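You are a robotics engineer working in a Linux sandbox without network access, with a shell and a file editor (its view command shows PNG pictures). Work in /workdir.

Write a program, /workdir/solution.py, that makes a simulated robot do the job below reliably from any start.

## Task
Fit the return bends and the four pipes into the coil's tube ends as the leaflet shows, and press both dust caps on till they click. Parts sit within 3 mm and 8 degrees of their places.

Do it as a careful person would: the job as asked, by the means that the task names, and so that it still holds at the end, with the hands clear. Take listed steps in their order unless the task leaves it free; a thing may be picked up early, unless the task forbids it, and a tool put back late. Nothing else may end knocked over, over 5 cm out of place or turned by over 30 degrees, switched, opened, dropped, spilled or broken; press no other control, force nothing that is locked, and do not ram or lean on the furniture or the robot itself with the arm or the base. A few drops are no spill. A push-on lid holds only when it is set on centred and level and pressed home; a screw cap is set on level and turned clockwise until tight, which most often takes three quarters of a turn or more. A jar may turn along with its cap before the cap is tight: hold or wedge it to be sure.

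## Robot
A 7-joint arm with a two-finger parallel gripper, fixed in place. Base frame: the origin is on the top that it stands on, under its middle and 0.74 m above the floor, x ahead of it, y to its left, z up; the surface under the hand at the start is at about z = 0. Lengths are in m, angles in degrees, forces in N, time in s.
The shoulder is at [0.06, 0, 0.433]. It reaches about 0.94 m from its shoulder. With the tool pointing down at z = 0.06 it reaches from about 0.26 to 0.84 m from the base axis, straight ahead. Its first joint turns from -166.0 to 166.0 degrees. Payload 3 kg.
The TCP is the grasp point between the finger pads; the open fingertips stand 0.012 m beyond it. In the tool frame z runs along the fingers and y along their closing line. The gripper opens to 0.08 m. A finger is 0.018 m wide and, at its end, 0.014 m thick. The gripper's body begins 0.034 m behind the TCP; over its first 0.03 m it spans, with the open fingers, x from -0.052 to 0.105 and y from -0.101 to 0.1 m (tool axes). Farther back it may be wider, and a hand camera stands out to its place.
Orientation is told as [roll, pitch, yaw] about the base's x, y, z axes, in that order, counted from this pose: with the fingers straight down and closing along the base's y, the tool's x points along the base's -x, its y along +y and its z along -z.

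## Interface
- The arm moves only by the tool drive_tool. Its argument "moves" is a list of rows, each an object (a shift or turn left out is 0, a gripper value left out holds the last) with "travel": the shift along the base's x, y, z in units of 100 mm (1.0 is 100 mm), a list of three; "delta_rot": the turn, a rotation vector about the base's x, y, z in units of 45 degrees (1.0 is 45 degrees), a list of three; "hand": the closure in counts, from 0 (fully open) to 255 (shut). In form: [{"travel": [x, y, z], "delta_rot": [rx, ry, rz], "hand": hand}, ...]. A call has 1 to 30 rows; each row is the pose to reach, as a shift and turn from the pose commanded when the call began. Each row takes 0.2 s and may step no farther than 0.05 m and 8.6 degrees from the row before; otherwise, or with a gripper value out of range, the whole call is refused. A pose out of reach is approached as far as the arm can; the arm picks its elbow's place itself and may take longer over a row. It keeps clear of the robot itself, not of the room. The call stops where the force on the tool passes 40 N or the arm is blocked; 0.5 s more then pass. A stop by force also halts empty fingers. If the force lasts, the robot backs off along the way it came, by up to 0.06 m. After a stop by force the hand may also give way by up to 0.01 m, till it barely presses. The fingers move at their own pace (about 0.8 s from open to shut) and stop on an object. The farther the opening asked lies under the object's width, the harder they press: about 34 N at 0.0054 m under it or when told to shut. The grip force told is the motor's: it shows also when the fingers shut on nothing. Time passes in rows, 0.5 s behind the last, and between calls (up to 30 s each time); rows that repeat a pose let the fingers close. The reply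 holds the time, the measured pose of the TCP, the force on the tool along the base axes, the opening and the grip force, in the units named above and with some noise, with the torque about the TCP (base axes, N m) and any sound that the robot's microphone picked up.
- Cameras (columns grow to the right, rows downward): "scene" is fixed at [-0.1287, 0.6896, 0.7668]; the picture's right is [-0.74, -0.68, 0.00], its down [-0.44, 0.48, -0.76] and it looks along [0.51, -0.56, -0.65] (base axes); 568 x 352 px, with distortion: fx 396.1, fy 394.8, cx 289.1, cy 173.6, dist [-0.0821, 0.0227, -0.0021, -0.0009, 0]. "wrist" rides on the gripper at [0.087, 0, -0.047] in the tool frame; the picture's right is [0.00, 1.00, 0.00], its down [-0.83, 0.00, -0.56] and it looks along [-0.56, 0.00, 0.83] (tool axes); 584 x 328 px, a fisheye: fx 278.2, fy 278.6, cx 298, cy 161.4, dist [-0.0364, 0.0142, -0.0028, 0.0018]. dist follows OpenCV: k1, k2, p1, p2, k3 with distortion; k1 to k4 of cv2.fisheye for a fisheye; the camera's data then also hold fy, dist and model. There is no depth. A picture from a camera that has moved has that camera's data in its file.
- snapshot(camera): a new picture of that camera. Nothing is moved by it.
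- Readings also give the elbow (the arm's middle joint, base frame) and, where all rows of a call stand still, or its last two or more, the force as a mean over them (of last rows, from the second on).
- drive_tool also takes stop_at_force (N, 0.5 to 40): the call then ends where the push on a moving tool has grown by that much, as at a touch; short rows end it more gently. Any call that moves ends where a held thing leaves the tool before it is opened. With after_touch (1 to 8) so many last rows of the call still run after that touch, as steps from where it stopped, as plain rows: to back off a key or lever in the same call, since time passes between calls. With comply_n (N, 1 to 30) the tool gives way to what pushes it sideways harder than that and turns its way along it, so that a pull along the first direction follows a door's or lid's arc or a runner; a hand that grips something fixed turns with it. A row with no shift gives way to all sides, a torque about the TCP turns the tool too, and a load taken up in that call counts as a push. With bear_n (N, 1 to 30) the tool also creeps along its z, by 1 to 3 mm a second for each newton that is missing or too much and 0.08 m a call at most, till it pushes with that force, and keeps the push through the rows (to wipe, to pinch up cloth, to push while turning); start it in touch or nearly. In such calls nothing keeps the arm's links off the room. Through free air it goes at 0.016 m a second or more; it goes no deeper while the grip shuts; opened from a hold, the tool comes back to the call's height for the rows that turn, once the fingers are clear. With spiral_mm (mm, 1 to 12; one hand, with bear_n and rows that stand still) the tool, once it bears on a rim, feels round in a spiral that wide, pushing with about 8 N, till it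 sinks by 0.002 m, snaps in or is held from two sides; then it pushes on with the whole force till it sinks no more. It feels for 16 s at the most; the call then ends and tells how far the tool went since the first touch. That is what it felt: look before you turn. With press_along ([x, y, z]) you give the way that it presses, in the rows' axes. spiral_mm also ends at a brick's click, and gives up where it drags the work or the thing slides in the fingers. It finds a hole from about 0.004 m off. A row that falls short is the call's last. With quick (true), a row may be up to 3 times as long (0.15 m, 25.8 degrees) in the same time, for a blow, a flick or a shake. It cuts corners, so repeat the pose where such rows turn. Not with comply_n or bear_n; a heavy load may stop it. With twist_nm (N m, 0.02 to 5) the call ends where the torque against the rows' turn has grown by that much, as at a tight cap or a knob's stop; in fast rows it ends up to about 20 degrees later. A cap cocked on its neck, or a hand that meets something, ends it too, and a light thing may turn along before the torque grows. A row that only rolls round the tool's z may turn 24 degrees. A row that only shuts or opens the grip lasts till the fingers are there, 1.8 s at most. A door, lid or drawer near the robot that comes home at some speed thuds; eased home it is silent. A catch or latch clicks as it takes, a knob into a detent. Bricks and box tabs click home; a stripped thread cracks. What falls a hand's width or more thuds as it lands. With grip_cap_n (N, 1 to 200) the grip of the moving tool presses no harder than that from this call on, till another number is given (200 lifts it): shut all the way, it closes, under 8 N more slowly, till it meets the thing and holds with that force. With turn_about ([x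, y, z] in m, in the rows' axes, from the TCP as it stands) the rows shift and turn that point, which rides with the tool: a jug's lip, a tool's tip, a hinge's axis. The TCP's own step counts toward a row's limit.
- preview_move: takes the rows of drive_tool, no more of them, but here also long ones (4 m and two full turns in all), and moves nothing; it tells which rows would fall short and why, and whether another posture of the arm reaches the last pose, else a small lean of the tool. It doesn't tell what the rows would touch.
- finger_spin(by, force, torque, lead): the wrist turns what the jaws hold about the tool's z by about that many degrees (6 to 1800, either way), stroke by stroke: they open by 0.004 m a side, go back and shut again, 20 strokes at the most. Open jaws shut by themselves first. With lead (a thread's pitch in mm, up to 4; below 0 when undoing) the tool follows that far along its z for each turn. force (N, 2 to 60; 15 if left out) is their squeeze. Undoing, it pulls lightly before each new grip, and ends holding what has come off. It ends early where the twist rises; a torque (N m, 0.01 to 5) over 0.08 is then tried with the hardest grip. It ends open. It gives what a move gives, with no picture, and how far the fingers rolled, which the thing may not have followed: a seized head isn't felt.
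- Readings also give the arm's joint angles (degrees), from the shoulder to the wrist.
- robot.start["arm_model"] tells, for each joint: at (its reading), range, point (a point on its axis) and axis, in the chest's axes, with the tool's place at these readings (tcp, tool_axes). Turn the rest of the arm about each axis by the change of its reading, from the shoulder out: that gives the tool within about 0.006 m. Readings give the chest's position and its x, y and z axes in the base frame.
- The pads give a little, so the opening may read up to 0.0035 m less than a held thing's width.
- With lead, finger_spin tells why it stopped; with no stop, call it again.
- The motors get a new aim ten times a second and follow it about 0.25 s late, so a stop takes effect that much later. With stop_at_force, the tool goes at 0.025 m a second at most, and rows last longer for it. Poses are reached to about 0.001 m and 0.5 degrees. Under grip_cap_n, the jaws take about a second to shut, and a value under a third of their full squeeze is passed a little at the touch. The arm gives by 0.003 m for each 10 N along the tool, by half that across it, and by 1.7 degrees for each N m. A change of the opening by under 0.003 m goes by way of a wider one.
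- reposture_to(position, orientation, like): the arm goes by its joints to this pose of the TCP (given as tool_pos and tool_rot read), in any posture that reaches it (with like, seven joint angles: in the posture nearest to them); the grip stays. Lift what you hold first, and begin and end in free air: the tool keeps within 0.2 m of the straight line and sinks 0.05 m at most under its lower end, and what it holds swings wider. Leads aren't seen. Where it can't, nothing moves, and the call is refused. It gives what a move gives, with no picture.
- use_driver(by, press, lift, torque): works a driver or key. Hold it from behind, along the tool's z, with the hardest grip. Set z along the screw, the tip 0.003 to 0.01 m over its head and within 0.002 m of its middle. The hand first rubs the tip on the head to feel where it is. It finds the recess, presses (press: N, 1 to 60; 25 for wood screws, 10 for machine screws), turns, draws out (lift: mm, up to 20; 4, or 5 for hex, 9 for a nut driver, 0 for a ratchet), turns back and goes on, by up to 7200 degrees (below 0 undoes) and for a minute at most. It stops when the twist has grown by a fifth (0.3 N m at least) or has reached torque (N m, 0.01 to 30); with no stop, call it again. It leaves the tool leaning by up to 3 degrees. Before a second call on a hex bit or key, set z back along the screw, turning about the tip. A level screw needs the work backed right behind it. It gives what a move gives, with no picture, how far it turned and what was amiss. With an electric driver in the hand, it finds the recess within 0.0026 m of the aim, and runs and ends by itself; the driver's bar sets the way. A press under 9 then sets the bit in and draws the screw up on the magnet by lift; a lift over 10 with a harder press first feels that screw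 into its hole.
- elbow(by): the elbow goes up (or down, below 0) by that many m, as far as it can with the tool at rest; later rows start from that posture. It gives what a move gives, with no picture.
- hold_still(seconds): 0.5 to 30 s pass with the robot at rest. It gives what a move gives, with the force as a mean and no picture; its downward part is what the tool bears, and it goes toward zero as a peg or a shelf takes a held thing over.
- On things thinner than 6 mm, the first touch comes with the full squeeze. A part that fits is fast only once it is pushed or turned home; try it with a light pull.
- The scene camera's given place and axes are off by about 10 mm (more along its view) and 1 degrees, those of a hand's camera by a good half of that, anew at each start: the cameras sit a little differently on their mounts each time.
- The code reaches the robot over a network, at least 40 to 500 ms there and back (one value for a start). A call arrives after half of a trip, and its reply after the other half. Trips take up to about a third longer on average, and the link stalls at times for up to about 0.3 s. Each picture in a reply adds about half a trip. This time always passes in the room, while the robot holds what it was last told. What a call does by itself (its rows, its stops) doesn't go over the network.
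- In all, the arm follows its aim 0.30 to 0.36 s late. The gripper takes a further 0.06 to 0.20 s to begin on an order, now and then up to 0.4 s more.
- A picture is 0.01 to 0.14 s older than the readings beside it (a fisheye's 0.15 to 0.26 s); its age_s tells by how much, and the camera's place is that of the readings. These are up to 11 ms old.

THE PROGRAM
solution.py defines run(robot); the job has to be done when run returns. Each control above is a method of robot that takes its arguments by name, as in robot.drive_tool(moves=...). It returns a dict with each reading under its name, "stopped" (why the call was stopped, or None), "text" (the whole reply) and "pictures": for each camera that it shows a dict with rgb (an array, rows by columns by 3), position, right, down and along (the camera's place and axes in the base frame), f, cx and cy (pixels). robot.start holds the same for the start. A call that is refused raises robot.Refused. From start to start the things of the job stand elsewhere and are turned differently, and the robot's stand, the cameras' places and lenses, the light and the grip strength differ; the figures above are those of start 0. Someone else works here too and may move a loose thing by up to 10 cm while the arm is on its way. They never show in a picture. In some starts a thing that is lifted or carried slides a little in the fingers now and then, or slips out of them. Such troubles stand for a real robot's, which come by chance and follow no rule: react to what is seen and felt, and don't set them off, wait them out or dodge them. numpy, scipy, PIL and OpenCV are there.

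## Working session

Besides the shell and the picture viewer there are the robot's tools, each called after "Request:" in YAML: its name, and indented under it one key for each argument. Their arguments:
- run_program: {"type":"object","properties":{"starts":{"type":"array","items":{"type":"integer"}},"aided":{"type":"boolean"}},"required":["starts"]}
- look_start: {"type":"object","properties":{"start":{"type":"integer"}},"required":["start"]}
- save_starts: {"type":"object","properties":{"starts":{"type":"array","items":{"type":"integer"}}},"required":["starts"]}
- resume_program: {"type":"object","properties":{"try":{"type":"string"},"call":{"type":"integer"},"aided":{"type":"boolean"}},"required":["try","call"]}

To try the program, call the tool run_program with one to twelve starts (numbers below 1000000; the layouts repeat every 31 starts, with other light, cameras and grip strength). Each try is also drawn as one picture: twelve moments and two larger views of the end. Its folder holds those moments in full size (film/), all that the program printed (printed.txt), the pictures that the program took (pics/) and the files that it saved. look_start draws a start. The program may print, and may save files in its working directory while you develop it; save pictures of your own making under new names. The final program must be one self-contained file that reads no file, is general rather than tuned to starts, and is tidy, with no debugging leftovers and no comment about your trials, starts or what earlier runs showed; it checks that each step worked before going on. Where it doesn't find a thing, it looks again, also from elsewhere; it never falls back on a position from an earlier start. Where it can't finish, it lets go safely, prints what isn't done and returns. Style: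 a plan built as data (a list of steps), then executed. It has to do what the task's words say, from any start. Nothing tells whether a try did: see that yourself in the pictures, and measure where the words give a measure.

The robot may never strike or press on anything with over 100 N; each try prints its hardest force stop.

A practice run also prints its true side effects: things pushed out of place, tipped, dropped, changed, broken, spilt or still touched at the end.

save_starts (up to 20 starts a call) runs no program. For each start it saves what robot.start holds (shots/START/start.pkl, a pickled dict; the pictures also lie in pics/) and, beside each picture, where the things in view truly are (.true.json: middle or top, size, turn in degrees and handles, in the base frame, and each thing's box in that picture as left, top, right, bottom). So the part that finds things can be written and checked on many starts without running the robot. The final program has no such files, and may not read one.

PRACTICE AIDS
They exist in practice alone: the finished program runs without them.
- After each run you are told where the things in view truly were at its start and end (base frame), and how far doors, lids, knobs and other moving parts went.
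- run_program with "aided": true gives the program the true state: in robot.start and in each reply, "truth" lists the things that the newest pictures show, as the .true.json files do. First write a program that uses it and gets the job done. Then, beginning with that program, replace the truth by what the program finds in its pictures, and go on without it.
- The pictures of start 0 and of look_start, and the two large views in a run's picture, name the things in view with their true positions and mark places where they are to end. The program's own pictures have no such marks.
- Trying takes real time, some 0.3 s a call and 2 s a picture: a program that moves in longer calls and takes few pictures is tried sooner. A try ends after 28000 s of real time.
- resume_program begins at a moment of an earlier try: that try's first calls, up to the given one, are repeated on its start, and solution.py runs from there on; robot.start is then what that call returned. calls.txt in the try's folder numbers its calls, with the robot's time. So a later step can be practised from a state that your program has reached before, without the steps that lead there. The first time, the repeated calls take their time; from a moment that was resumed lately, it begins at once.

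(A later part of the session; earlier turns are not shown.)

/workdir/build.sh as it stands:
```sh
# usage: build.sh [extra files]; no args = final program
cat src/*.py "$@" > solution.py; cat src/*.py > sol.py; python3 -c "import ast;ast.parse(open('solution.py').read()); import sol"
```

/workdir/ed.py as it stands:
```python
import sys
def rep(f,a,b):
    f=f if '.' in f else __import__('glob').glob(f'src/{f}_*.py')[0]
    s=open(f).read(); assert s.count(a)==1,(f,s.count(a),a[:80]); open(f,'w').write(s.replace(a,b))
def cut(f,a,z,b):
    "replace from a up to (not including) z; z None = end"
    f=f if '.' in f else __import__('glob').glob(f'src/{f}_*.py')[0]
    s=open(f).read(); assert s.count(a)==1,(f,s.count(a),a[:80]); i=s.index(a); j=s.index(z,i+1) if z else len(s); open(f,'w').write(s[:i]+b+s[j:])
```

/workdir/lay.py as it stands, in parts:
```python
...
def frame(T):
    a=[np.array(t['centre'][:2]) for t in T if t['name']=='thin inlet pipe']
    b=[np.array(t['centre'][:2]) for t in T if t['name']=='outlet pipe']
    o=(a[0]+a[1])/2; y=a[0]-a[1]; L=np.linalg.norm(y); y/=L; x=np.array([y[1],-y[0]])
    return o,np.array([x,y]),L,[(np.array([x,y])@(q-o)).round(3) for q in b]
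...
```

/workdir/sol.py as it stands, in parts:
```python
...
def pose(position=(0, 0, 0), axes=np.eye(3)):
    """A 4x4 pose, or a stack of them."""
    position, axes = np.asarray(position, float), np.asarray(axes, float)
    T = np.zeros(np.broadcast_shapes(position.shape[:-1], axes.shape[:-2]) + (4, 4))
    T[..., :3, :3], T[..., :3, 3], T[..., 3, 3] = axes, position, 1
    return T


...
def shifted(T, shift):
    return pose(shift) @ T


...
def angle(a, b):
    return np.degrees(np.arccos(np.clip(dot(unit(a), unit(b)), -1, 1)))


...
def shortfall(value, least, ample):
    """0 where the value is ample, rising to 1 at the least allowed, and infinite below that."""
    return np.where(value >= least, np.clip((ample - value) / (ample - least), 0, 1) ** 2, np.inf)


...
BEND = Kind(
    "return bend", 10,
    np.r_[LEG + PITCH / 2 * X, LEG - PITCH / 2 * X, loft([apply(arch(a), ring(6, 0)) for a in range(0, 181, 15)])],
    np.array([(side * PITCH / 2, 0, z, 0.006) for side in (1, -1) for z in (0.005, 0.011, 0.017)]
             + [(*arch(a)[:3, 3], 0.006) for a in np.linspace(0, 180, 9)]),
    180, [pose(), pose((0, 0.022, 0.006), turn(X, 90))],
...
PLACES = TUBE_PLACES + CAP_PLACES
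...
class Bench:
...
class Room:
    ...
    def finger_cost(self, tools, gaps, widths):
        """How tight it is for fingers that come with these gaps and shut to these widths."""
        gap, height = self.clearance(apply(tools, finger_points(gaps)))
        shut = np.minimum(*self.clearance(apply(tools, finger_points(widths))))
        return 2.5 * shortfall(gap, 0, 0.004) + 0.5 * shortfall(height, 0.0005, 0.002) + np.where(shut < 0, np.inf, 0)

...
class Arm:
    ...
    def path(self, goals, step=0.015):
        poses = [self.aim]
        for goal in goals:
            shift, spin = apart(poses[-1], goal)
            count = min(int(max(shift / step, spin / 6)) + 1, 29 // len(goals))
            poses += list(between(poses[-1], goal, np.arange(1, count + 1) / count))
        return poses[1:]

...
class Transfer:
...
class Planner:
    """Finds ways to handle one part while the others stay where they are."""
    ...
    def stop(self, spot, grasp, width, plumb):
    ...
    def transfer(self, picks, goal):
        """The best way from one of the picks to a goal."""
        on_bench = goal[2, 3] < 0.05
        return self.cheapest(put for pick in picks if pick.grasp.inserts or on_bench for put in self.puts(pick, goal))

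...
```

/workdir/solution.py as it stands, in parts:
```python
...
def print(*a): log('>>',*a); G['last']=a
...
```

Request:
run_program:
  starts: [94,99,102,104,105,106,108,110,111,113,114,115]
  aided: false

```text
start 94: the program ran to its end; ended at 1255 s after 685 calls; force stops 0; side effects: none; picture: runs/035_start94/film.png
truly, at the start (base frame, m): thin inlet pipe middle [0.728, 0.233, 0.044], turned -135.0 degrees; outlet pipe middle [0.764, 0.198, 0.039], turned -135.0 degrees; thin inlet pipe middle [0.191, -0.304, 0.044], turned -135.0 degrees; outlet pipe middle [0.226, -0.339, 0.039], turned -135.0 degrees; return bend middle [0.529, -0.036, 0.022], turned -54.0 degrees; return bend middle [0.187, -0.438, 0.022], turned 13.0 degrees; return bend middle [0.327, 0.066, 0.022], turned 14.0 degrees; return bend middle [0.283, -0.023, 0.006], turned -84.0 degrees; return bend middle [0.492, 0.153, 0.027], turned 100.0 degrees; return bend middle [0.128, -0.284, 0.022], turned 117.0 degrees; return bend middle [0.39, 0.258, 0.022], turned 58.0 degrees; return bend middle [0.266, -0.199, 0.015], turned 144.0 degrees; return bend middle [0.627, 0.058, 0.022], turned 30.0 degrees; return bend middle [0.44, -0.119, 0.022], turned 73.0 degrees; dust cap middle [0.729, 0.296, 0.008], turned -67.0 degrees; dust cap middle [0.333, -0.227, 0.008], turned 26.0 degrees
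truly, at the end (base frame, m): thin inlet pipe middle [0.544, 0.139, 0.1], turned -135.0 degrees; outlet pipe middle [0.552, 0.108, 0.095], turned -75.0 degrees; thin inlet pipe middle [0.297, -0.108, 0.1], turned -105.0 degrees; outlet pipe middle [0.305, -0.139, 0.095], turned -135.0 degrees; return bend middle [0.413, -0.011, 0.084], turned -75.0 degrees; return bend middle [0.384, -0.06, 0.084], turned 45.0 degrees; return bend middle [0.465, 0.06, 0.084], turned 45.0 degrees; return bend middle [0.375, -0.03, 0.084], turned 46.0 degrees; return bend middle [0.338, -0.105, 0.084], turned 45.0 degrees; return bend middle [0.33, -0.074, 0.084], turned -135.0 degrees; return bend middle [0.518, 0.074, 0.084], turned 45.0 degrees; return bend middle [0.51, 0.105, 0.084], turned -135.0 degrees; return bend middle [0.435, 0.011, 0.084], turned -75.0 degrees; return bend middle [0.473, 0.029, 0.084], turned 45.0 degrees; dust cap middle [0.552, 0.108, 0.124], turned -74.0 degrees; dust cap middle [0.305, -0.139, 0.124], turned 53.0 degrees
('All the parts are in their places, and both caps have clicked.',)

start 99: the program ran to its end; ended at 1178 s after 588 calls; force stops 0; side effects: none; picture: runs/035_start99/film.png
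truly, at the start (base frame, m): thin inlet pipe middle [0.35, 0.73, 0.044], turned -90.0 degrees; outlet pipe middle [0.4, 0.73, 0.039], turned -90.0 degrees; thin inlet pipe middle [0.35, -0.03, 0.044], turned -90.0 degrees; outlet pipe middle [0.4, -0.03, 0.039], turned -90.0 degrees; return bend middle [0.144, 0.819, 0.022], turned -143.0 degrees; return bend middle [0.403, 0.273, 0.022], turned -179.0 degrees; return bend middle [0.412, 0.694, 0.022], turned -14.0 degrees; return bend middle [0.194, 0.252, 0.022], turned 62.0 degrees; return bend middle [0.441, 0.331, 0.022], turned 122.0 degrees; return bend middle [0.257, 0.062, 0.026], turned -158.0 degrees; return bend middle [0.125, 0.518, 0.022], turned 124.0 degrees; return bend middle [0.289, -0.166, 0.022], turned 82.0 degrees; return bend middle [0.224, 0.484, 0.006], turned -89.0 degrees; return bend middle [0.288, 0.0, 0.022], turned -61.0 degrees; dust cap middle [0.167, 0.424, 0.008], turned 45.0 degrees; dust cap middle [0.444, -0.071, 0.008], turned 63.0 degrees
truly, at the end (base frame, m): thin inlet pipe middle [0.286, 0.183, 0.1], turned -180.0 degrees; outlet pipe middle [0.314, 0.168, 0.095], turned 90.0 degrees; thin inlet pipe middle [0.286, 0.533, 0.1], turned -60.0 degrees; outlet pipe middle [0.314, 0.517, 0.095], turned -30.0 degrees; return bend middle [0.286, 0.421, 0.084], turned 90.0 degrees; return bend middle [0.314, 0.215, 0.084], turned 90.0 degrees; return bend middle [0.3, 0.334, 0.084], turned -30.0 degrees; return bend middle [0.286, 0.295, 0.084], turned 90.0 degrees; return bend middle [0.3, 0.366, 0.084], turned -30.0 degrees; return bend middle [0.313, 0.406, 0.084], turned -90.0 degrees; return bend middle [0.314, 0.469, 0.084], turned 91.0 degrees; return bend middle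 [0.286, 0.231, 0.084], turned 90.0 degrees; return bend middle [0.286, 0.485, 0.084], turned 90.0 degrees; return bend middle [0.314, 0.279, 0.084], turned -90.0 degrees; dust cap middle [0.314, 0.168, 0.124], turned 35.0 degrees; dust cap middle [0.314, 0.517, 0.124], turned 154.0 degrees
('All the parts are in their places, and both caps have clicked.',)

start 102: the program ran to its end; ended at 1372 s after 783 calls; force stops 0; side effects: none; picture: runs/035_start102/film.png
truly, at the start (base frame, m): thin inlet pipe middle [0.35, 0.13, 0.044], turned -90.0 degrees; outlet pipe middle [0.4, 0.13, 0.039], turned -90.0 degrees; thin inlet pipe middle [0.35, -0.63, 0.044], turned -90.0 degrees; outlet pipe middle [0.4, -0.63, 0.039], turned -90.0 degrees; return bend middle [0.196, 0.156, 0.022], turned 75.0 degrees; return bend middle [0.151, -0.573, 0.022], turned 56.0 degrees; return bend middle [0.375, 0.222, 0.022], turned 122.0 degrees; return bend middle [0.222, -0.38, 0.006], turned -85.0 degrees; return bend middle [0.214, -0.165, 0.006], turned -103.0 degrees; return bend middle [0.38, -0.753, 0.022], turned -30.0 degrees; return bend middle [0.2, -0.098, 0.022], turned 136.0 degrees; return bend middle [0.188, -0.654, 0.022], turned 177.0 degrees; return bend middle [0.445, -0.303, 0.022], turned -3.0 degrees; return bend middle [0.381, -0.695, 0.022], turned -111.0 degrees; dust cap middle [0.388, -0.305, 0.008], turned 102.0 degrees; dust cap middle [0.454, -0.721, 0.008], turned 24.0 degrees
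truly, at the end (base frame, m): thin inlet pipe middle [0.286, -0.067, 0.1], turned 90.0 degrees; outlet pipe middle [0.314, -0.433, 0.095], turned -30.0 degrees; thin inlet pipe middle [0.287, -0.416, 0.1], turned -30.0 degrees; outlet pipe middle [0.314, -0.083, 0.095], turned -90.0 degrees; return bend middle [0.3, -0.234, 0.084], turned 150.0 degrees; return bend middle [0.314, -0.194, 0.084], turned 90.0 degrees; return bend middle [0.314, -0.385, 0.084], turned 90.0 degrees; return bend middle [0.286, -0.306, 0.084], turned 90.0 degrees; return bend middle [0.286, -0.115, 0.084], turned -90.0 degrees; return bend middle [0.286, -0.369, 0.084], turned 90.0 degrees; return bend middle [0.314, -0.131, 0.084], turned 90.0 degrees; return bend middle [0.286, -0.178, 0.084], turned 90.0 degrees; return bend middle [0.314, -0.321, 0.084], turned -90.0 degrees; return bend middle [0.3, -0.266, 0.084], turned -30.0 degrees; dust cap middle [0.314, -0.083, 0.124], turned 74.0 degrees; dust cap middle [0.314, -0.433, 0.124], turned 170.0 degrees
('All the parts are in their places, and both caps have clicked.',)

start 104: the program ran to its end; ended at 1467 s after 814 calls; force stops 0; side effects: none; picture: runs/035_start104/film.png
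truly, at the start (base frame, m): thin inlet pipe middle [0.764, 0.339, 0.044], turned -135.0 degrees; outlet pipe middle [0.799, 0.304, 0.039], turned -135.0 degrees; thin inlet pipe middle [0.226, -0.198, 0.044], turned -135.0 degrees; outlet pipe middle [0.262, -0.233, 0.039], turned -135.0 degrees; return bend middle [0.507, 0.427, 0.022], turned 2.0 degrees; return bend middle [0.241, 0.002, 0.006], turned 63.0 degrees; return bend middle [0.517, 0.318, 0.022], turned 129.0 degrees; return bend middle [0.495, -0.042, 0.022], turned 67.0 degrees; return bend middle [0.557, 0.129, 0.027], turned 87.0 degrees; return bend middle [0.273, -0.383, 0.022], turned 142.0 degrees; return bend middle [0.65, 0.153, 0.022], turned -2.0 degrees; return bend middle [0.529, 0.036, 0.022], turned -164.0 degrees; return bend middle [0.719, 0.387, 0.022], turned 80.0 degrees; return bend middle [0.173, -0.057, 0.022], turned -105.0 degrees; dust cap middle [0.466, 0.29, 0.008], turned 53.0 degrees; dust cap middle [0.38, 0.155, 0.008], turned -115.0 degrees
truly, at the end (base frame, m): thin inlet pipe middle [0.579, 0.245, 0.1], turned 136.0 degrees; outlet pipe middle [0.34, -0.033, 0.095], turned -15.0 degrees; thin inlet pipe middle [0.332, -0.002, 0.1], turned -75.0 degrees; outlet pipe middle [0.587, 0.214, 0.095], turned -76.0 degrees; return bend middle [0.366, 0.032, 0.084], turned 45.0 degrees; return bend middle [0.546, 0.211, 0.084], turned -135.0 degrees; return bend middle [0.419, 0.046, 0.084], turned -135.0 degrees; return bend middle [0.471, 0.117, 0.084], turned 105.0 degrees; return bend middle [0.374, 0.001, 0.084], turned -135.0 degrees; return bend middle [0.411, 0.076, 0.084], turned 46.0 degrees; return bend middle [0.509, 0.136, 0.084], turned -135.0 degrees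; return bend middle [0.448, 0.095, 0.084], turned -75.0 degrees; return bend middle [0.5, 0.166, 0.084], turned 45.0 degrees; return bend middle [0.554, 0.18, 0.084], turned 45.0 degrees; dust cap middle [0.587, 0.214, 0.124], turned 54.0 degrees; dust cap middle [0.34, -0.033, 0.124], turned 64.0 degrees
('All the parts are in their places, and both caps have clicked.',)

start 105: the program ran to its end; ended at 1734 s after 799 calls; force stops 0; side effects: none; picture: runs/035_start105/film.png
truly, at the start (base frame, m): thin inlet pipe middle [0.35, 0.68, 0.044], turned -90.0 degrees; outlet pipe middle [0.4, 0.68, 0.039], turned -90.0 degrees; thin inlet pipe middle [0.35, -0.08, 0.044], turned -90.0 degrees; outlet pipe middle [0.4, -0.08, 0.039], turned -90.0 degrees; return bend middle [0.219, 0.574, 0.006], turned -157.0 degrees; return bend middle [0.47, 0.068, 0.022], turned -55.0 degrees; return bend middle [0.188, 0.292, 0.022], turned -109.0 degrees; return bend middle [0.429, 0.164, 0.022], turned 75.0 degrees; return bend middle [0.382, 0.47, 0.022], turned -99.0 degrees; return bend middle [0.393, 0.336, 0.022], turned 96.0 degrees; return bend middle [0.378, 0.77, 0.022], turned 41.0 degrees; return bend middle [0.386, 0.111, 0.022], turned -103.0 degrees; return bend middle [0.375, 0.402, 0.006], turned -90.0 degrees; return bend middle [0.248, 0.073, 0.027], turned -123.0 degrees; dust cap middle [0.161, 0.664, 0.008], turned 106.0 degrees; dust cap middle [0.447, -0.18, 0.008], turned -58.0 degrees
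truly, at the end (base frame, m): thin inlet pipe middle [0.286, 0.133, 0.1], turned -150.0 degrees; outlet pipe middle [0.314, 0.467, 0.095], turned -30.0 degrees; thin inlet pipe middle [0.286, 0.483, 0.1], turned -30.0 degrees; outlet pipe middle [0.314, 0.117, 0.095], turned -90.0 degrees; return bend middle [0.286, 0.372, 0.084], turned 90.0 degrees; return bend middle [0.286, 0.245, 0.084], turned -90.0 degrees; return bend middle [0.3, 0.284, 0.084], turned 150.0 degrees; return bend middle [0.3, 0.316, 0.084], turned -30.0 degrees; return bend middle [0.286, 0.181, 0.084], turned -90.0 degrees; return bend middle [0.314, 0.419, 0.084], turned 90.0 degrees; return bend middle [0.314, 0.165, 0.084], turned -90.0 degrees; return bend middle [0.286, 0.435, 0.084], turned 90.0 degrees; return bend middle [0.314, 0.356, 0.084], turned 90.0 degrees; return bend middle [0.314, 0.229, 0.084], turned 90.0 degrees; dust cap middle [0.314, 0.117, 0.124], turned 106.0 degrees; dust cap middle [0.314, 0.467, 0.124], turned -77.0 degrees
('All the parts are in their places, and both caps have clicked.',)

start 106: the program ran to its end; ended at 1387 s after 733 calls; force stops 0; side effects: none; picture: runs/035_start106/film.png
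truly, at the start (base frame, m): thin inlet pipe middle [0.35, 0.13, 0.044], turned -90.0 degrees; outlet pipe middle [0.4, 0.13, 0.039], turned -90.0 degrees; thin inlet pipe middle [0.35, -0.63, 0.044], turned -90.0 degrees; outlet pipe middle [0.4, -0.63, 0.039], turned -90.0 degrees; return bend middle [0.378, -0.173, 0.006], turned -79.0 degrees; return bend middle [0.226, -0.297, 0.026], turned -8.0 degrees; return bend middle [0.423, -0.069, 0.022], turned -173.0 degrees; return bend middle [0.351, -0.339, 0.03], turned 92.0 degrees; return bend middle [0.302, 0.226, 0.022], turned 28.0 degrees; return bend middle [0.445, -0.309, 0.022], turned 73.0 degrees; return bend middle [0.182, -0.098, 0.022], turned 67.0 degrees; return bend middle [0.43, -0.703, 0.022], turned 136.0 degrees; return bend middle [0.398, 0.217, 0.022], turned -67.0 degrees; return bend middle [0.149, -0.505, 0.022], turned 80.0 degrees; dust cap middle [0.435, -0.187, 0.008], turned -140.0 degrees; dust cap middle [0.205, -0.583, 0.008], turned 2.0 degrees
truly, at the end (base frame, m): thin inlet pipe middle [0.286, -0.067, 0.1], turned 90.0 degrees; outlet pipe middle [0.314, -0.083, 0.095], turned -91.0 degrees; thin inlet pipe middle [0.286, -0.416, 0.1], turned -90.0 degrees; outlet pipe middle [0.314, -0.433, 0.095], turned -29.0 degrees; return bend middle [0.287, -0.115, 0.084], turned -90.0 degrees; return bend middle [0.3, -0.266, 0.084], turned -30.0 degrees; return bend middle [0.314, -0.321, 0.084], turned 90.0 degrees; return bend middle [0.3, -0.234, 0.084], turned -30.0 degrees; return bend middle [0.286, -0.179, 0.084], turned 90.0 degrees; return bend middle [0.286, -0.369, 0.084], turned 90.0 degrees; return bend middle [0.286, -0.306, 0.084], turned 90.0 degrees;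 return bend middle [0.314, -0.385, 0.084], turned 90.0 degrees; return bend middle [0.314, -0.194, 0.084], turned -90.0 degrees; return bend middle [0.314, -0.131, 0.084], turned 90.0 degrees; dust cap middle [0.314, -0.083, 0.124], turned -168.0 degrees; dust cap middle [0.314, -0.433, 0.124], turned 0.0 degrees
('All the parts are in their places, and both caps have clicked.',)

start 108: the program ran to its end; ended at 1072 s after 631 calls; force stops 0; side effects: none; picture: runs/035_start108/film.png
truly, at the start (base frame, m): thin inlet pipe middle [0.35, 0.13, 0.044], turned -90.0 degrees; outlet pipe middle [0.4, 0.13, 0.039], turned -90.0 degrees; thin inlet pipe middle [0.35, -0.63, 0.044], turned -90.0 degrees; outlet pipe middle [0.4, -0.63, 0.039], turned -90.0 degrees; return bend middle [0.18, 0.004, 0.022], turned 131.0 degrees; return bend middle [0.418, -0.335, 0.022], turned 178.0 degrees; return bend middle [0.245, -0.157, 0.027], turned -54.0 degrees; return bend middle [0.284, -0.584, 0.022], turned -1.0 degrees; return bend middle [0.366, -0.139, 0.022], turned 99.0 degrees; return bend middle [0.426, -0.711, 0.022], turned -129.0 degrees; return bend middle [0.342, 0.224, 0.022], turned 62.0 degrees; return bend middle [0.152, -0.469, 0.022], turned 59.0 degrees; return bend middle [0.184, -0.211, 0.022], turned 68.0 degrees; return bend middle [0.159, -0.582, 0.022], turned 82.0 degrees; dust cap middle [0.281, 0.132, 0.008], turned -4.0 degrees; dust cap middle [0.222, -0.546, 0.008], turned -101.0 degrees
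truly, at the end (base frame, m): thin inlet pipe middle [0.286, -0.067, 0.1], turned 90.0 degrees; outlet pipe middle [0.314, -0.433, 0.095], turned -30.0 degrees; thin inlet pipe middle [0.286, -0.417, 0.1], turned -90.0 degrees; outlet pipe middle [0.314, -0.083, 0.095], turned -90.0 degrees; return bend middle [0.314, -0.131, 0.084], turned -90.0 degrees; return bend middle [0.314, -0.385, 0.084], turned -90.0 degrees; return bend middle [0.286, -0.305, 0.084], turned -90.0 degrees; return bend middle [0.3, -0.234, 0.084], turned -30.0 degrees; return bend middle [0.3, -0.266, 0.084], turned -30.0 degrees; return bend middle [0.286, -0.115, 0.084], turned 89.0 degrees; return bend middle [0.286, -0.179, 0.084], turned 90.0 degrees; return bend middle [0.314, -0.194, 0.084], turned 90.0 degrees; return bend middle [0.286, -0.369, 0.084], turned -90.0 degrees; return bend middle [0.314, -0.321, 0.084], turned 90.0 degrees; dust cap middle [0.314, -0.083, 0.124], turned -8.0 degrees; dust cap middle [0.314, -0.433, 0.124], turned -98.0 degrees
('All the parts are in their places, and both caps have clicked.',)

start 110: the program ran to its end; ended at 1299 s after 649 calls; force stops 0; side effects: none; picture: runs/035_start110/film.png
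truly, at the start (base frame, m): thin inlet pipe middle [0.3, 0.68, 0.044], turned -90.0 degrees; outlet pipe middle [0.35, 0.68, 0.039], turned -90.0 degrees; thin inlet pipe middle [0.3, -0.08, 0.044], turned -90.0 degrees; outlet pipe middle [0.35, -0.08, 0.039], turned -90.0 degrees; return bend middle [0.314, 0.423, 0.027], turned -17.0 degrees; return bend middle [0.336, -0.156, 0.022], turned -53.0 degrees; return bend middle [0.213, 0.668, 0.022], turned -176.0 degrees; return bend middle [0.361, 0.261, 0.022], turned -102.0 degrees; return bend middle [0.351, 0.778, 0.022], turned 143.0 degrees; return bend middle [0.345, 0.161, 0.022], turned 99.0 degrees; return bend middle [0.171, 0.76, 0.022], turned 131.0 degrees; return bend middle [0.19, 0.1, 0.027], turned 154.0 degrees; return bend middle [0.05, 0.601, 0.022], turned 180.0 degrees; return bend middle [0.43, 0.377, 0.022], turned 85.0 degrees; dust cap middle [0.401, 0.638, 0.008], turned 16.0 degrees; dust cap middle [0.25, -0.088, 0.008], turned -133.0 degrees
truly, at the end (base frame, m): thin inlet pipe middle [0.236, 0.133, 0.1], turned -150.0 degrees; outlet pipe middle [0.264, 0.117, 0.095], turned 30.0 degrees; thin inlet pipe middle [0.236, 0.483, 0.1], turned 30.0 degrees; outlet pipe middle [0.264, 0.467, 0.095], turned -30.0 degrees; return bend middle [0.25, 0.284, 0.084], turned 150.0 degrees; return bend middle [0.264, 0.356, 0.084], turned -90.0 degrees; return bend middle [0.264, 0.229, 0.084], turned 90.0 degrees; return bend middle [0.236, 0.371, 0.084], turned -90.0 degrees; return bend middle [0.25, 0.316, 0.084], turned -29.0 degrees; return bend middle [0.264, 0.165, 0.084], turned 90.0 degrees; return bend middle [0.236, 0.181, 0.084], turned -91.0 degrees; return bend middle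 [0.236, 0.244, 0.084], turned -90.0 degrees; return bend middle [0.264, 0.419, 0.084], turned -90.0 degrees; return bend middle [0.236, 0.435, 0.084], turned 90.0 degrees; dust cap middle [0.264, 0.467, 0.124], turned 18.0 degrees; dust cap middle [0.264, 0.117, 0.124], turned -165.0 degrees
('All the parts are in their places, and both caps have clicked.',)

start 111: the program ran to its end; ended at 972 s after 528 calls; force stops 0; side effects: none; picture: runs/035_start111/film.png
truly, at the start (base frame, m): thin inlet pipe middle [0.297, 0.198, 0.044], turned -45.0 degrees; outlet pipe middle [0.332, 0.233, 0.039], turned -45.0 degrees; thin inlet pipe middle [0.834, -0.339, 0.044], turned -45.0 degrees; outlet pipe middle [0.87, -0.304, 0.039], turned -45.0 degrees; return bend middle [0.207, -0.016, 0.022], turned 84.0 degrees; return bend middle [0.576, -0.256, 0.026], turned 46.0 degrees; return bend middle [0.308, -0.209, 0.022], turned 42.0 degrees; return bend middle [0.572, 0.047, 0.022], turned 53.0 degrees; return bend middle [0.493, 0.087, 0.022], turned 66.0 degrees; return bend middle [0.776, -0.349, 0.022], turned 168.0 degrees; return bend middle [0.223, 0.163, 0.022], turned -125.0 degrees; return bend middle [0.587, -0.027, 0.022], turned -133.0 degrees; return bend middle [0.365, 0.075, 0.022], turned -175.0 degrees; return bend middle [0.708, -0.135, 0.022], turned 28.0 degrees; dust cap middle [0.373, -0.182, 0.008], turned -126.0 degrees; dust cap middle [0.717, -0.429, 0.008], turned -82.0 degrees
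truly, at the end (base frame, m): thin inlet pipe middle [0.392, 0.013, 0.1], turned -46.0 degrees; outlet pipe middle [0.422, 0.021, 0.095], turned 15.0 degrees; thin inlet pipe middle [0.638, -0.234, 0.1], turned -14.0 degrees; outlet pipe middle [0.669, -0.226, 0.095], turned 15.0 degrees; return bend middle [0.605, -0.2, 0.084], turned -46.0 degrees; return bend middle [0.47, -0.065, 0.084], turned -45.0 degrees; return bend middle [0.519, -0.095, 0.084], turned 14.0 degrees; return bend middle [0.56, -0.155, 0.084], turned 135.0 degrees; return bend middle [0.501, -0.057, 0.084], turned 135.0 degrees; return bend middle [0.425, -0.02, 0.084], turned 134.0 degrees; return bend middle [0.541, -0.117, 0.084], turned -165.0 degrees; return bend middle [0.456, -0.012, 0.084], turned -45.0 degrees; return bend middle [0.591, -0.147, 0.084], turned 135.0 degrees; return bend middle [0.636, -0.192, 0.084], turned -45.0 degrees; dust cap middle [0.669, -0.226, 0.124], turned -121.0 degrees; dust cap middle [0.422, 0.021, 0.124], turned 98.0 degrees
('All the parts are in their places, and both caps have clicked.',)

start 113: the program ran to its end; ended at 1467 s after 802 calls; force stops 0; side effects: none; picture: runs/035_start113/film.png
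truly, at the start (base frame, m): thin inlet pipe middle [0.02, 0.3, 0.044], turned 0.0 degrees; outlet pipe middle [0.02, 0.35, 0.039], turned 0.0 degrees; thin inlet pipe middle [0.78, 0.3, 0.044], turned 0.0 degrees; outlet pipe middle [0.78, 0.35, 0.039], turned 0.0 degrees; return bend middle [0.265, 0.348, 0.022], turned -3.0 degrees; return bend middle [0.554, 0.377, 0.022], turned 122.0 degrees; return bend middle [0.401, 0.165, 0.022], turned -30.0 degrees; return bend middle [0.405, 0.369, 0.022], turned 135.0 degrees; return bend middle [0.269, 0.132, 0.022], turned -107.0 degrees; return bend middle [0.843, 0.121, 0.022], turned 122.0 degrees; return bend middle [0.218, 0.115, 0.022], turned -141.0 degrees; return bend middle [0.47, 0.353, 0.022], turned -26.0 degrees; return bend middle [0.217, 0.395, 0.022], turned -9.0 degrees; return bend middle [0.869, 0.193, 0.022], turned 170.0 degrees; dust cap middle [-0.081, 0.368, 0.008], turned -162.0 degrees; dust cap middle [0.573, 0.107, 0.008], turned 2.0 degrees
truly, at the end (base frame, m): thin inlet pipe middle [0.218, 0.236, 0.1], turned -30.0 degrees; outlet pipe middle [0.583, 0.264, 0.095], turned -120.0 degrees; thin inlet pipe middle [0.567, 0.236, 0.1], turned 0.0 degrees; outlet pipe middle [0.233, 0.264, 0.095], turned 180.0 degrees; return bend middle [0.519, 0.236, 0.084], turned 0.0 degrees; return bend middle [0.344, 0.264, 0.084], turned -180.0 degrees; return bend middle [0.281, 0.264, 0.084], turned 0.0 degrees; return bend middle [0.472, 0.264, 0.084], turned 180.0 degrees; return bend middle [0.535, 0.263, 0.084], turned 180.0 degrees; return bend middle [0.265, 0.236, 0.084], turned 0.0 degrees; return bend middle [0.416, 0.25, 0.084], turned -120.0 degrees; return bend middle [0.384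, 0.25, 0.084], turned 60.0 degrees; return bend middle [0.329, 0.236, 0.084], turned 0.0 degrees; return bend middle [0.456, 0.236, 0.084], turned 180.0 degrees; dust cap middle [0.583, 0.264, 0.124], turned -149.0 degrees; dust cap middle [0.233, 0.264, 0.124], turned 83.0 degrees
('All the parts are in their places, and both caps have clicked.',)

start 114: the program ran to its end; ended at 1265 s after 753 calls; force stops 0; side effects: none; picture: runs/035_start114/film.png
truly, at the start (base frame, m): thin inlet pipe middle [0.35, 0.13, 0.044], turned -90.0 degrees; outlet pipe middle [0.4, 0.13, 0.039], turned -90.0 degrees; thin inlet pipe middle [0.35, -0.63, 0.044], turned -90.0 degrees; outlet pipe middle [0.4, -0.63, 0.039], turned -90.0 degrees; return bend middle [0.135, -0.252, 0.022], turned 133.0 degrees; return bend middle [0.175, -0.653, 0.022], turned -34.0 degrees; return bend middle [0.217, 0.129, 0.022], turned 25.0 degrees; return bend middle [0.242, -0.324, 0.027], turned 121.0 degrees; return bend middle [0.408, -0.232, 0.022], turned -35.0 degrees; return bend middle [0.153, -0.59, 0.022], turned 3.0 degrees; return bend middle [0.427, -0.13, 0.022], turned 155.0 degrees; return bend middle [0.453, -0.609, 0.022], turned -26.0 degrees; return bend middle [0.257, 0.217, 0.022], turned -40.0 degrees; return bend middle [0.439, -0.28, 0.022], turned 161.0 degrees; dust cap middle [0.384, -0.033, 0.008], turned -180.0 degrees; dust cap middle [0.409, -0.407, 0.008], turned 118.0 degrees
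truly, at the end (base frame, m): thin inlet pipe middle [0.286, -0.067, 0.1], turned -90.0 degrees; outlet pipe middle [0.314, -0.432, 0.095], turned -29.0 degrees; thin inlet pipe middle [0.286, -0.416, 0.1], turned -90.0 degrees; outlet pipe middle [0.314, -0.083, 0.095], turned -90.0 degrees; return bend middle [0.286, -0.369, 0.084], turned 90.0 degrees; return bend middle [0.286, -0.179, 0.084], turned -90.0 degrees; return bend middle [0.314, -0.131, 0.084], turned 90.0 degrees; return bend middle [0.3, -0.266, 0.084], turned 150.0 degrees; return bend middle [0.286, -0.115, 0.084], turned 90.0 degrees; return bend middle [0.287, -0.305, 0.084], turned 90.0 degrees; return bend middle [0.314, -0.321, 0.084], turned 90.0 degrees; return bend middle [0.314, -0.385, 0.084], turned -90.0 degrees; return bend middle [0.314, -0.194, 0.084], turned -90.0 degrees; return bend middle [0.3, -0.234, 0.084], turned 150.0 degrees; dust cap middle [0.314, -0.432, 0.124], turned -180.0 degrees; dust cap middle [0.314, -0.083, 0.124], turned 115.0 degrees
('All the parts are in their places, and both caps have clicked.',)

start 115: the program ran to its end; ended at 1437 s after 841 calls; force stops 0; side effects: none; picture: runs/035_start115/film.png
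truly, at the start (base frame, m): thin inlet pipe middle [0.83, -0.35, 0.044], turned -180.0 degrees; outlet pipe middle [0.83, -0.4, 0.039], turned -180.0 degrees; thin inlet pipe middle [0.07, -0.35, 0.044], turned -180.0 degrees; outlet pipe middle [0.07, -0.4, 0.039], turned -180.0 degrees; return bend middle [0.439, -0.338, 0.03], turned 173.0 degrees; return bend middle [0.43, -0.443, 0.022], turned -146.0 degrees; return bend middle [0.847, -0.157, 0.022], turned 88.0 degrees; return bend middle [-0.019, -0.418, 0.022], turned -165.0 degrees; return bend middle [0.58, -0.442, 0.022], turned -70.0 degrees; return bend middle [0.009, -0.358, 0.022], turned -162.0 degrees; return bend middle [0.635, -0.428, 0.022], turned 98.0 degrees; return bend middle [0.278, -0.211, 0.022], turned -111.0 degrees; return bend middle [0.549, -0.181, 0.022], turned 5.0 degrees; return bend middle [0.418, -0.223, 0.022], turned 179.0 degrees; dust cap middle [0.67, -0.374, 0.008], turned -124.0 degrees; dust cap middle [0.123, -0.21, 0.008], turned -19.0 degrees
truly, at the end (base frame, m): thin inlet pipe middle [0.633, -0.286, 0.1], turned -102.0 degrees; outlet pipe middle [0.267, -0.314, 0.095], turned -121.0 degrees; thin inlet pipe middle [0.283, -0.286, 0.1], turned -150.0 degrees; outlet pipe middle [0.617, -0.314, 0.095], turned -120.0 degrees; return bend middle [0.585, -0.286, 0.084], turned 180.0 degrees; return bend middle [0.394, -0.286, 0.084], turned 180.0 degrees; return bend middle [0.466, -0.3, 0.084], turned -120.0 degrees; return bend middle [0.434, -0.3, 0.084], turned -120.0 degrees; return bend middle [0.506, -0.314, 0.084], turned 0.0 degrees; return bend middle [0.569, -0.314, 0.084], turned 0.0 degrees; return bend middle [0.379, -0.314, 0.084], turned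 0.0 degrees; return bend middle [0.315, -0.314, 0.084], turned -180.0 degrees; return bend middle [0.331, -0.286, 0.084], turned 0.0 degrees; return bend middle [0.521, -0.286, 0.084], turned -180.0 degrees; dust cap middle [0.267, -0.314, 0.124], turned -123.0 degrees; dust cap middle [0.617, -0.314, 0.124], turned -29.0 degrees
('All the parts are in their places, and both caps have clicked.',)
```

```bash
cd /workdir; cp -r src src_035; for s in runs/035_start*; do echo "## $s: $(grep '>>' $s/log.txt | sed 's/.*>> //; s/the return bend/B/; s/one return bend/B/' | grep -v All | sort | uniq -c | tr -s ' ' | tr '\n' ';')"; done; grep -h -B6 "cannot be put" runs/035*/log.txt | cut -c1-330 | head -70
```

```text
## runs/035_start102:  1 B does not go down all the way; 3 B had to be moved first;
## runs/035_start104:  1 B cannot be put there as it is held; 3 B had to be moved first; 2 the fingers did not get hold of B; 1 the front-row bend 2 does not sit right;
## runs/035_start105:  1 B cannot be put there as it is held; 5 B had to be moved first; 2 B slipped out of the fingers;
## runs/035_start106:  1 B does not go down all the way; 4 B had to be moved first; 2 B slipped out of the fingers;
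## runs/035_start108:  2 B had to be moved first;
## runs/035_start110:  1 B had to be moved first; 1 one dust cap had to be moved first; 2 the arm would fall short of B;
## runs/035_start111: 
## runs/035_start113:  3 B does not go down all the way; 1 the arm found no way; 1 the dust cap slipped out of the fingers;
## runs/035_start114:  2 B does not go down all the way; 2 B had to be moved first; 1 B slipped out of the fingers;
## runs/035_start115:  1 B does not go down all the way; 3 B had to be moved first; 1 B slipped out of the fingers; 1 the thin inlet pipe slipped out of the fingers;
## runs/035_start94:  1 B cannot be put there as it is held; 1 B does not go down all the way; 1 B had to be moved first;
## runs/035_start99:  1 B had to be moved first; 1 the dust cap is not where it was;
 891 c458 p67 == front-row bend 2  [-0.205  0.13   0.023] t0 cost 2.1 0.3 2.6 w12 [15.  0. 36.] tilt0 
 921 c481 p69 == front-row bend 3  [-0.015  0.383  0.023] t0 cost 0.8 0.2 1.8 w44 [ 0.  1. 30.] tilt10 
 955 c510 p71 == front-row bend 4  [-0.117 -0.185  0.006] t90 cost 13.3 3.3 0.4 w44 [ 0. 10. 13.] tilt105 DETOUR [-0.18  0.13  0.01] t90
 988 c533 p72   . drive_tool stopped in row 3: TOUCH; the commanded pose now lies on the row's line, as far along as the tool got []  [-0.1, 0.2, -0.2] 
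1007 c547 p75 >> one return bend had to be moved first
1007 c547 p75 == front-row bend 4  [-0.208  0.128  0.006] t90 cost 3.3 0.4 3.7 w44 [ 0. 10. 23.] tilt80 
1023 c560 p76 >> the return bend cannot be put there as it is held
--
1052 c487 p68 stock missing ['return bend']
1069 c496 p71 stock missing ['return bend']
1110 c522 p79 >> one return bend had to be moved first
1116 c522 p79 == front-row bend 4  [ 0.074 -0.082  0.006] t90 cost 14.7 1.1 0.2 w53 [-1. 10. 17.] tilt101 DETOUR [-0.16  0.17  0.01] t90
1161 c553 p83 >> one return bend had to be moved first
1161 c553 p83 == front-row bend 4  [-0.186  0.171  0.006] t90 cost 3.3 0.6 5.2 w44 [ 0. 10. 23.] tilt80 
1174 c561 p84 >> the return bend cannot be put there as it is held
--
  79 c33 p9 !posture [  94.   56.  -49.  119.   16.  -10. -179.] [93.7, 55.3, -51.7, 119.2, 0.7, -9.7, -164.7]
 259 c70 p20 == bend across the rows 1  [-0.084 -0.117  0.006] t90 cost 11.6 6.0 0.3 w52 [-3. 10. 19.] tilt77 DETOUR [-0.19  0.23  0.01] t90
 328 c107 p24 >> one return bend had to be moved first
 334 c107 p24 == bend across the rows 1  [0.1   0.049 0.023] t0 cost 1.0 0.1 0.1 w12 [ 0.  0. 40.] tilt0 
 384 c135 p26 == bend across the rows 2  [ 0.095 -0.073  0.023] t0 cost 0.5 0.3 0.2 w44 [-0. -1. 26.] tilt20 
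 399 c144 p27 >> the return bend cannot be put there as it is held
```

```bash
cd /workdir; f(){ grep -h -B$3 -A$4 "$2" runs/035_start$1/log.txt | sed "s/; the commanded pose now lies on the row's line, as far along as the tool got//" | cut -c1-250; echo ======; }; f 104 "not sit right\|did not get hold" 5 3; f 113 "found no way" 10 3; f 110 "fall short of" 3 2; grep -h "press True" runs/035*/log.txt | awk '{print $NF}' | tr '\n' ' '
```

```text
 253 c73 p20 == bend across the rows 1  [-0.088 -0.318  0.023] t0 cost 5.0 3.6 0.4 w44 [-0. -5. 33.] tilt48 DETOUR [-0.21  0.13  0.  ] t0
 297 c97 p21   . drive_tool stopped in row 4: TOUCH []  [0.5, 0.4, 1.1] 
 320 c112 p24 >> one return bend had to be moved first
 351 c123 p27 == bend across the rows 1  [-0.082 -0.228  0.006] t90 cost 11.5 5.2 0.4 w52 [ 6.  8. 21.] tilt90 DETOUR [-0.19  0.05  0.01] t90
 365 c129 p28   . drive_tool stopped in row 5: TOUCH []  [0.2, 0.5, -0.2] 
 368 c131 p28 >> the fingers did not get hold of the return bend
 416 c154 p34 == bend across the rows 1  [-0.082 -0.228  0.006] t90 cost 12.4 4.5 1.1 w52 [ 3. 10. 19.] tilt97 DETOUR [-0.19  0.05  0.01] t90
 437 c166 p35 >> the fingers did not get hold of the return bend
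 460 c177 p38 == bend across the rows 1  [ 0.099 -0.     0.023] t0 cost 0.7 0.4 0.1 w44 [-0. -1. 26.] tilt20 
 488 c199 p39   . drive_tool stopped in row 4: TOUCH []  [0.7, -0.4, 0.1] 
 500 c204 p40 == bend across the rows 2  [ 0.129 -0.079  0.023] t0 cost 0.9 0.2 0.0 w44 [-0. -1. 29.] tilt5 
--
 790 c383 p53   . drive_tool stopped in row 8: TOUCH []  [0.2, -0.1, 0.0] 
 798 c384 p53   . drive_tool stopped in row 4: it sank and bears again, or is held from two sides; the commanded pose is now the measured one []  [-0.3, -0.5, 1.5] [-5.3, 24.1, 9.5, 152.1, -49.7, 7.3, -168.6]
 798 c384 p53   press True 3.9
 804 c389 p54   seat False front-row bend 2 1 m0.36 
 817 c399 p57   seat False front-row bend 2 3 m0.40 
 817 c399 p57 >> the front-row bend 2 does not sit right
 833 c410 p59 !posture [  48.   13.  -14.  165.   34.   -8. -173.] [50.6, 12.9, -18.4, 166.2, 26.0, -8.2, -166.7]
 849 c422 p63 == front-row bend 2  [-0.015 -0.053  0.092] t9 cost 6.5 1.3 0.1 w12 [-2.  0. 44.] tilt15 DETOUR [-0.21  0.13  0.  ] t0
 890 c458 p67 >> one return bend had to be moved first
======
  35 c17 p5 !posture [-49.  48.  57. 148.   5. -10.  99.] [-49.2, 49.0, 59.1, 147.8, 14.3, -10.2, 90.8]
 156 c61 p16 !route [-103.0, -15.0, 55.0, 161.0, 10.0, 51.0, -120.0] [126.0, -22.0, 62.0, 159.0, -9.0, 38.0, -100.0]
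 205 c62 p16 !route [-102.0, -18.0, 53.0, 159.0, 11.0, 55.0, -121.0] [126.0, -22.0, 62.0, 159.0, -9.0, 38.0, -100.0]
 245 c63 p16 !route [-101.0, -20.0, 51.0, 157.0, 11.0, 59.0, -122.0] [126.0, -22.0, 62.0, 159.0, -9.0, 38.0, -100.0]
 288 c64 p16 !route [-101.0, -22.0, 51.0, 154.0, 12.0, 63.0, -123.0] [126.0, -22.0, 62.0, 159.0, -9.0, 38.0, -100.0]
 293 c65 p16 >> the arm found no way
 336 c90 p24 stock missing ['return bend']
 398 c107 p29 == bend across the rows 1  [-0.135  0.182  0.023] t0 cost 2.1 3.9 0.2 w12 [ 3.  0. 44.] tilt30 
 463 c135 p31 == bend across the rows 2  [-0.085 -0.001  0.023] t0 cost 0.4 3.2 0.4 w44 [-0. -1. 26.] tilt10 
======
 243 c70 p20 == bend across the rows 1  [-0.06  -0.2    0.027] t13 cost 5.4 5.1 0.3 w12 [ 9.  0. 42.] tilt47 DETOUR [-0.18  0.18  0.  ] t0
 249 c72 p20   . preview_move  ["row 5, 6, 7 (row 5: the arm would meet the robot's body; short by 0.016 m and 0.0 degrees; no clear posture reaches the last pose from here; it does with the tool turned by [-13.0, 2.0, 8.0] degrees about the base axe
 249 c72 p20 >> the arm would fall short of the return bend
 289 c82 p23 == bend across the rows 1  [-0.06  -0.2    0.027] t13 cost 4.9 6.6 0.3 w12 [-3.  0. 43.] tilt31 DETOUR [-0.18  0.18  0.  ] t0
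 298 c85 p23   . preview_move  ["row 3, 4, 5, 6, 7 (row 3: the arm would meet the robot's body; short by 0.005 m and 0.0 degrees; no clear posture reaches the last pose from here; it does with the tool turned by [-14.0, 0.0, 4.0] degrees about the ba
 298 c85 p23 >> the arm would fall short of the return bend
 326 c95 p26 == bend across the rows 1  [-0.06  -0.2    0.027] t13 cost 4.8 6.0 0.5 w12 [ 6. -0. 44.] tilt38 DETOUR [-0.18  0.18  0.  ] t0
 353 c107 p27 !REFUSED reposture_to it found no way there; nothing moved [ 44.   2.  -0. 123. -61.  16. -98.] [  25.3   15.9  -20.1  158.4 -132.4  -26.8  -45. ]
======
-4.4 0.4 1.2 3.9 3.9 0.9 0.1 0.9 1.8 6.9 1.0 0.6 0.3 1.1 0.2 -0.0 1.5 0.8 2.0 0.4 0.8 0.5 0.9 0.1 -4.3 0.9 0.5 0.9 0.3 
```

```bash
cd /workdir; cat > /tmp/chk.py <<'EOF'
import sys; sys.path.insert(0,'/workdir')
from sol import *
b=Bench(pose((.45,0,0)),np.full(1600,.2))
g=[g for g in BEND.grasps if abs(g.tool[2,3]-.0263)<.0002 and abs(angle(g.tool[:3,2],-Z)-20)<1][0]
for dz in (0,.0003,.0006,.001,.0015,.003):
    p=Planner(b,BEND,[],np.array([0,0,0,130,0,40,0.]),[],np.random.default_rng(0))
    t=p.transfer([Transfer(replace(g,tool=shifted(g.tool,-dz*Z)),surcharge=0)],b.frame@PLACES[1].pose)
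    print(dz,round(t.cost,2),end='; ')
print()
EOF
python3 /tmp/chk.py
python3 - <<'EOF'
from ed import rep
rep('h','''    def stop(self, spot, grasp, width, plumb):
        tool = spot @ grasp.tool
        key = (*np.round(tool[:3].ravel(), 4), width, plumb)
''','''    def stop(self, spot, grasp, width, plumb, slack=0.0):
        """The stop for a grasp of the part at a spot. The fingers may be held up short of it by the slack."""
        tool = spot @ grasp.tool
        key = (*np.round(tool[:3].ravel(), 4), width, plumb, slack)
''')
rep('h','''                costs = costs + self.room.finger_cost(tool, width + spares, [width]) + shortfall(spares, 0.004, 0.018)
''','''                costs = (costs + self.room.finger_cost(shifted(tool, slack * Z), width + spares, [width])
                         + shortfall(spares, 0.004, 0.018))
''')
rep('h','''self.stop(spot, grasp, grasp.width, True)''','''self.stop(spot, grasp, grasp.width, True, slack=0.0 if pick.stops else 0.002)''')
EOF
sh build.sh; python3 /tmp/chk.py; awk 'length>120{print FNR": "$0}' solution.py; grep -nE "open\(|pickle|truth|log\(" solution.py; tail -16 solution.py; cp -r src src_036
```

```text
0 0.41; 0.0003 0.41; 0.0006 inf; 0.001 inf; 0.0015 inf; 0.003 inf; 
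0 0.41; 0.0003 0.41; 0.0006 0.41; 0.001 0.41; 0.0015 0.41; 0.003 inf; 
        + [(f"press on the {place.name}", Fitter.fit, place) for place in CAP_PLACES]
        + [("check the piped coil", Fitter.inspect, PLACES)])


def run(robot):
    fitter, left = Fitter(robot), list(PLAN)
    try:
        while left:
            fitter.persist(*left[0][1:])
            left.pop(0)
    except (Setback, robot.Refused) as reason:
        print(f"Not done ({reason}):", "; ".join(step[0] for step in left))
    else:
        print("All the parts are in their places, and both caps have clicked.")
    with suppress(Setback, robot.Refused):
        fitter.let_go()
```

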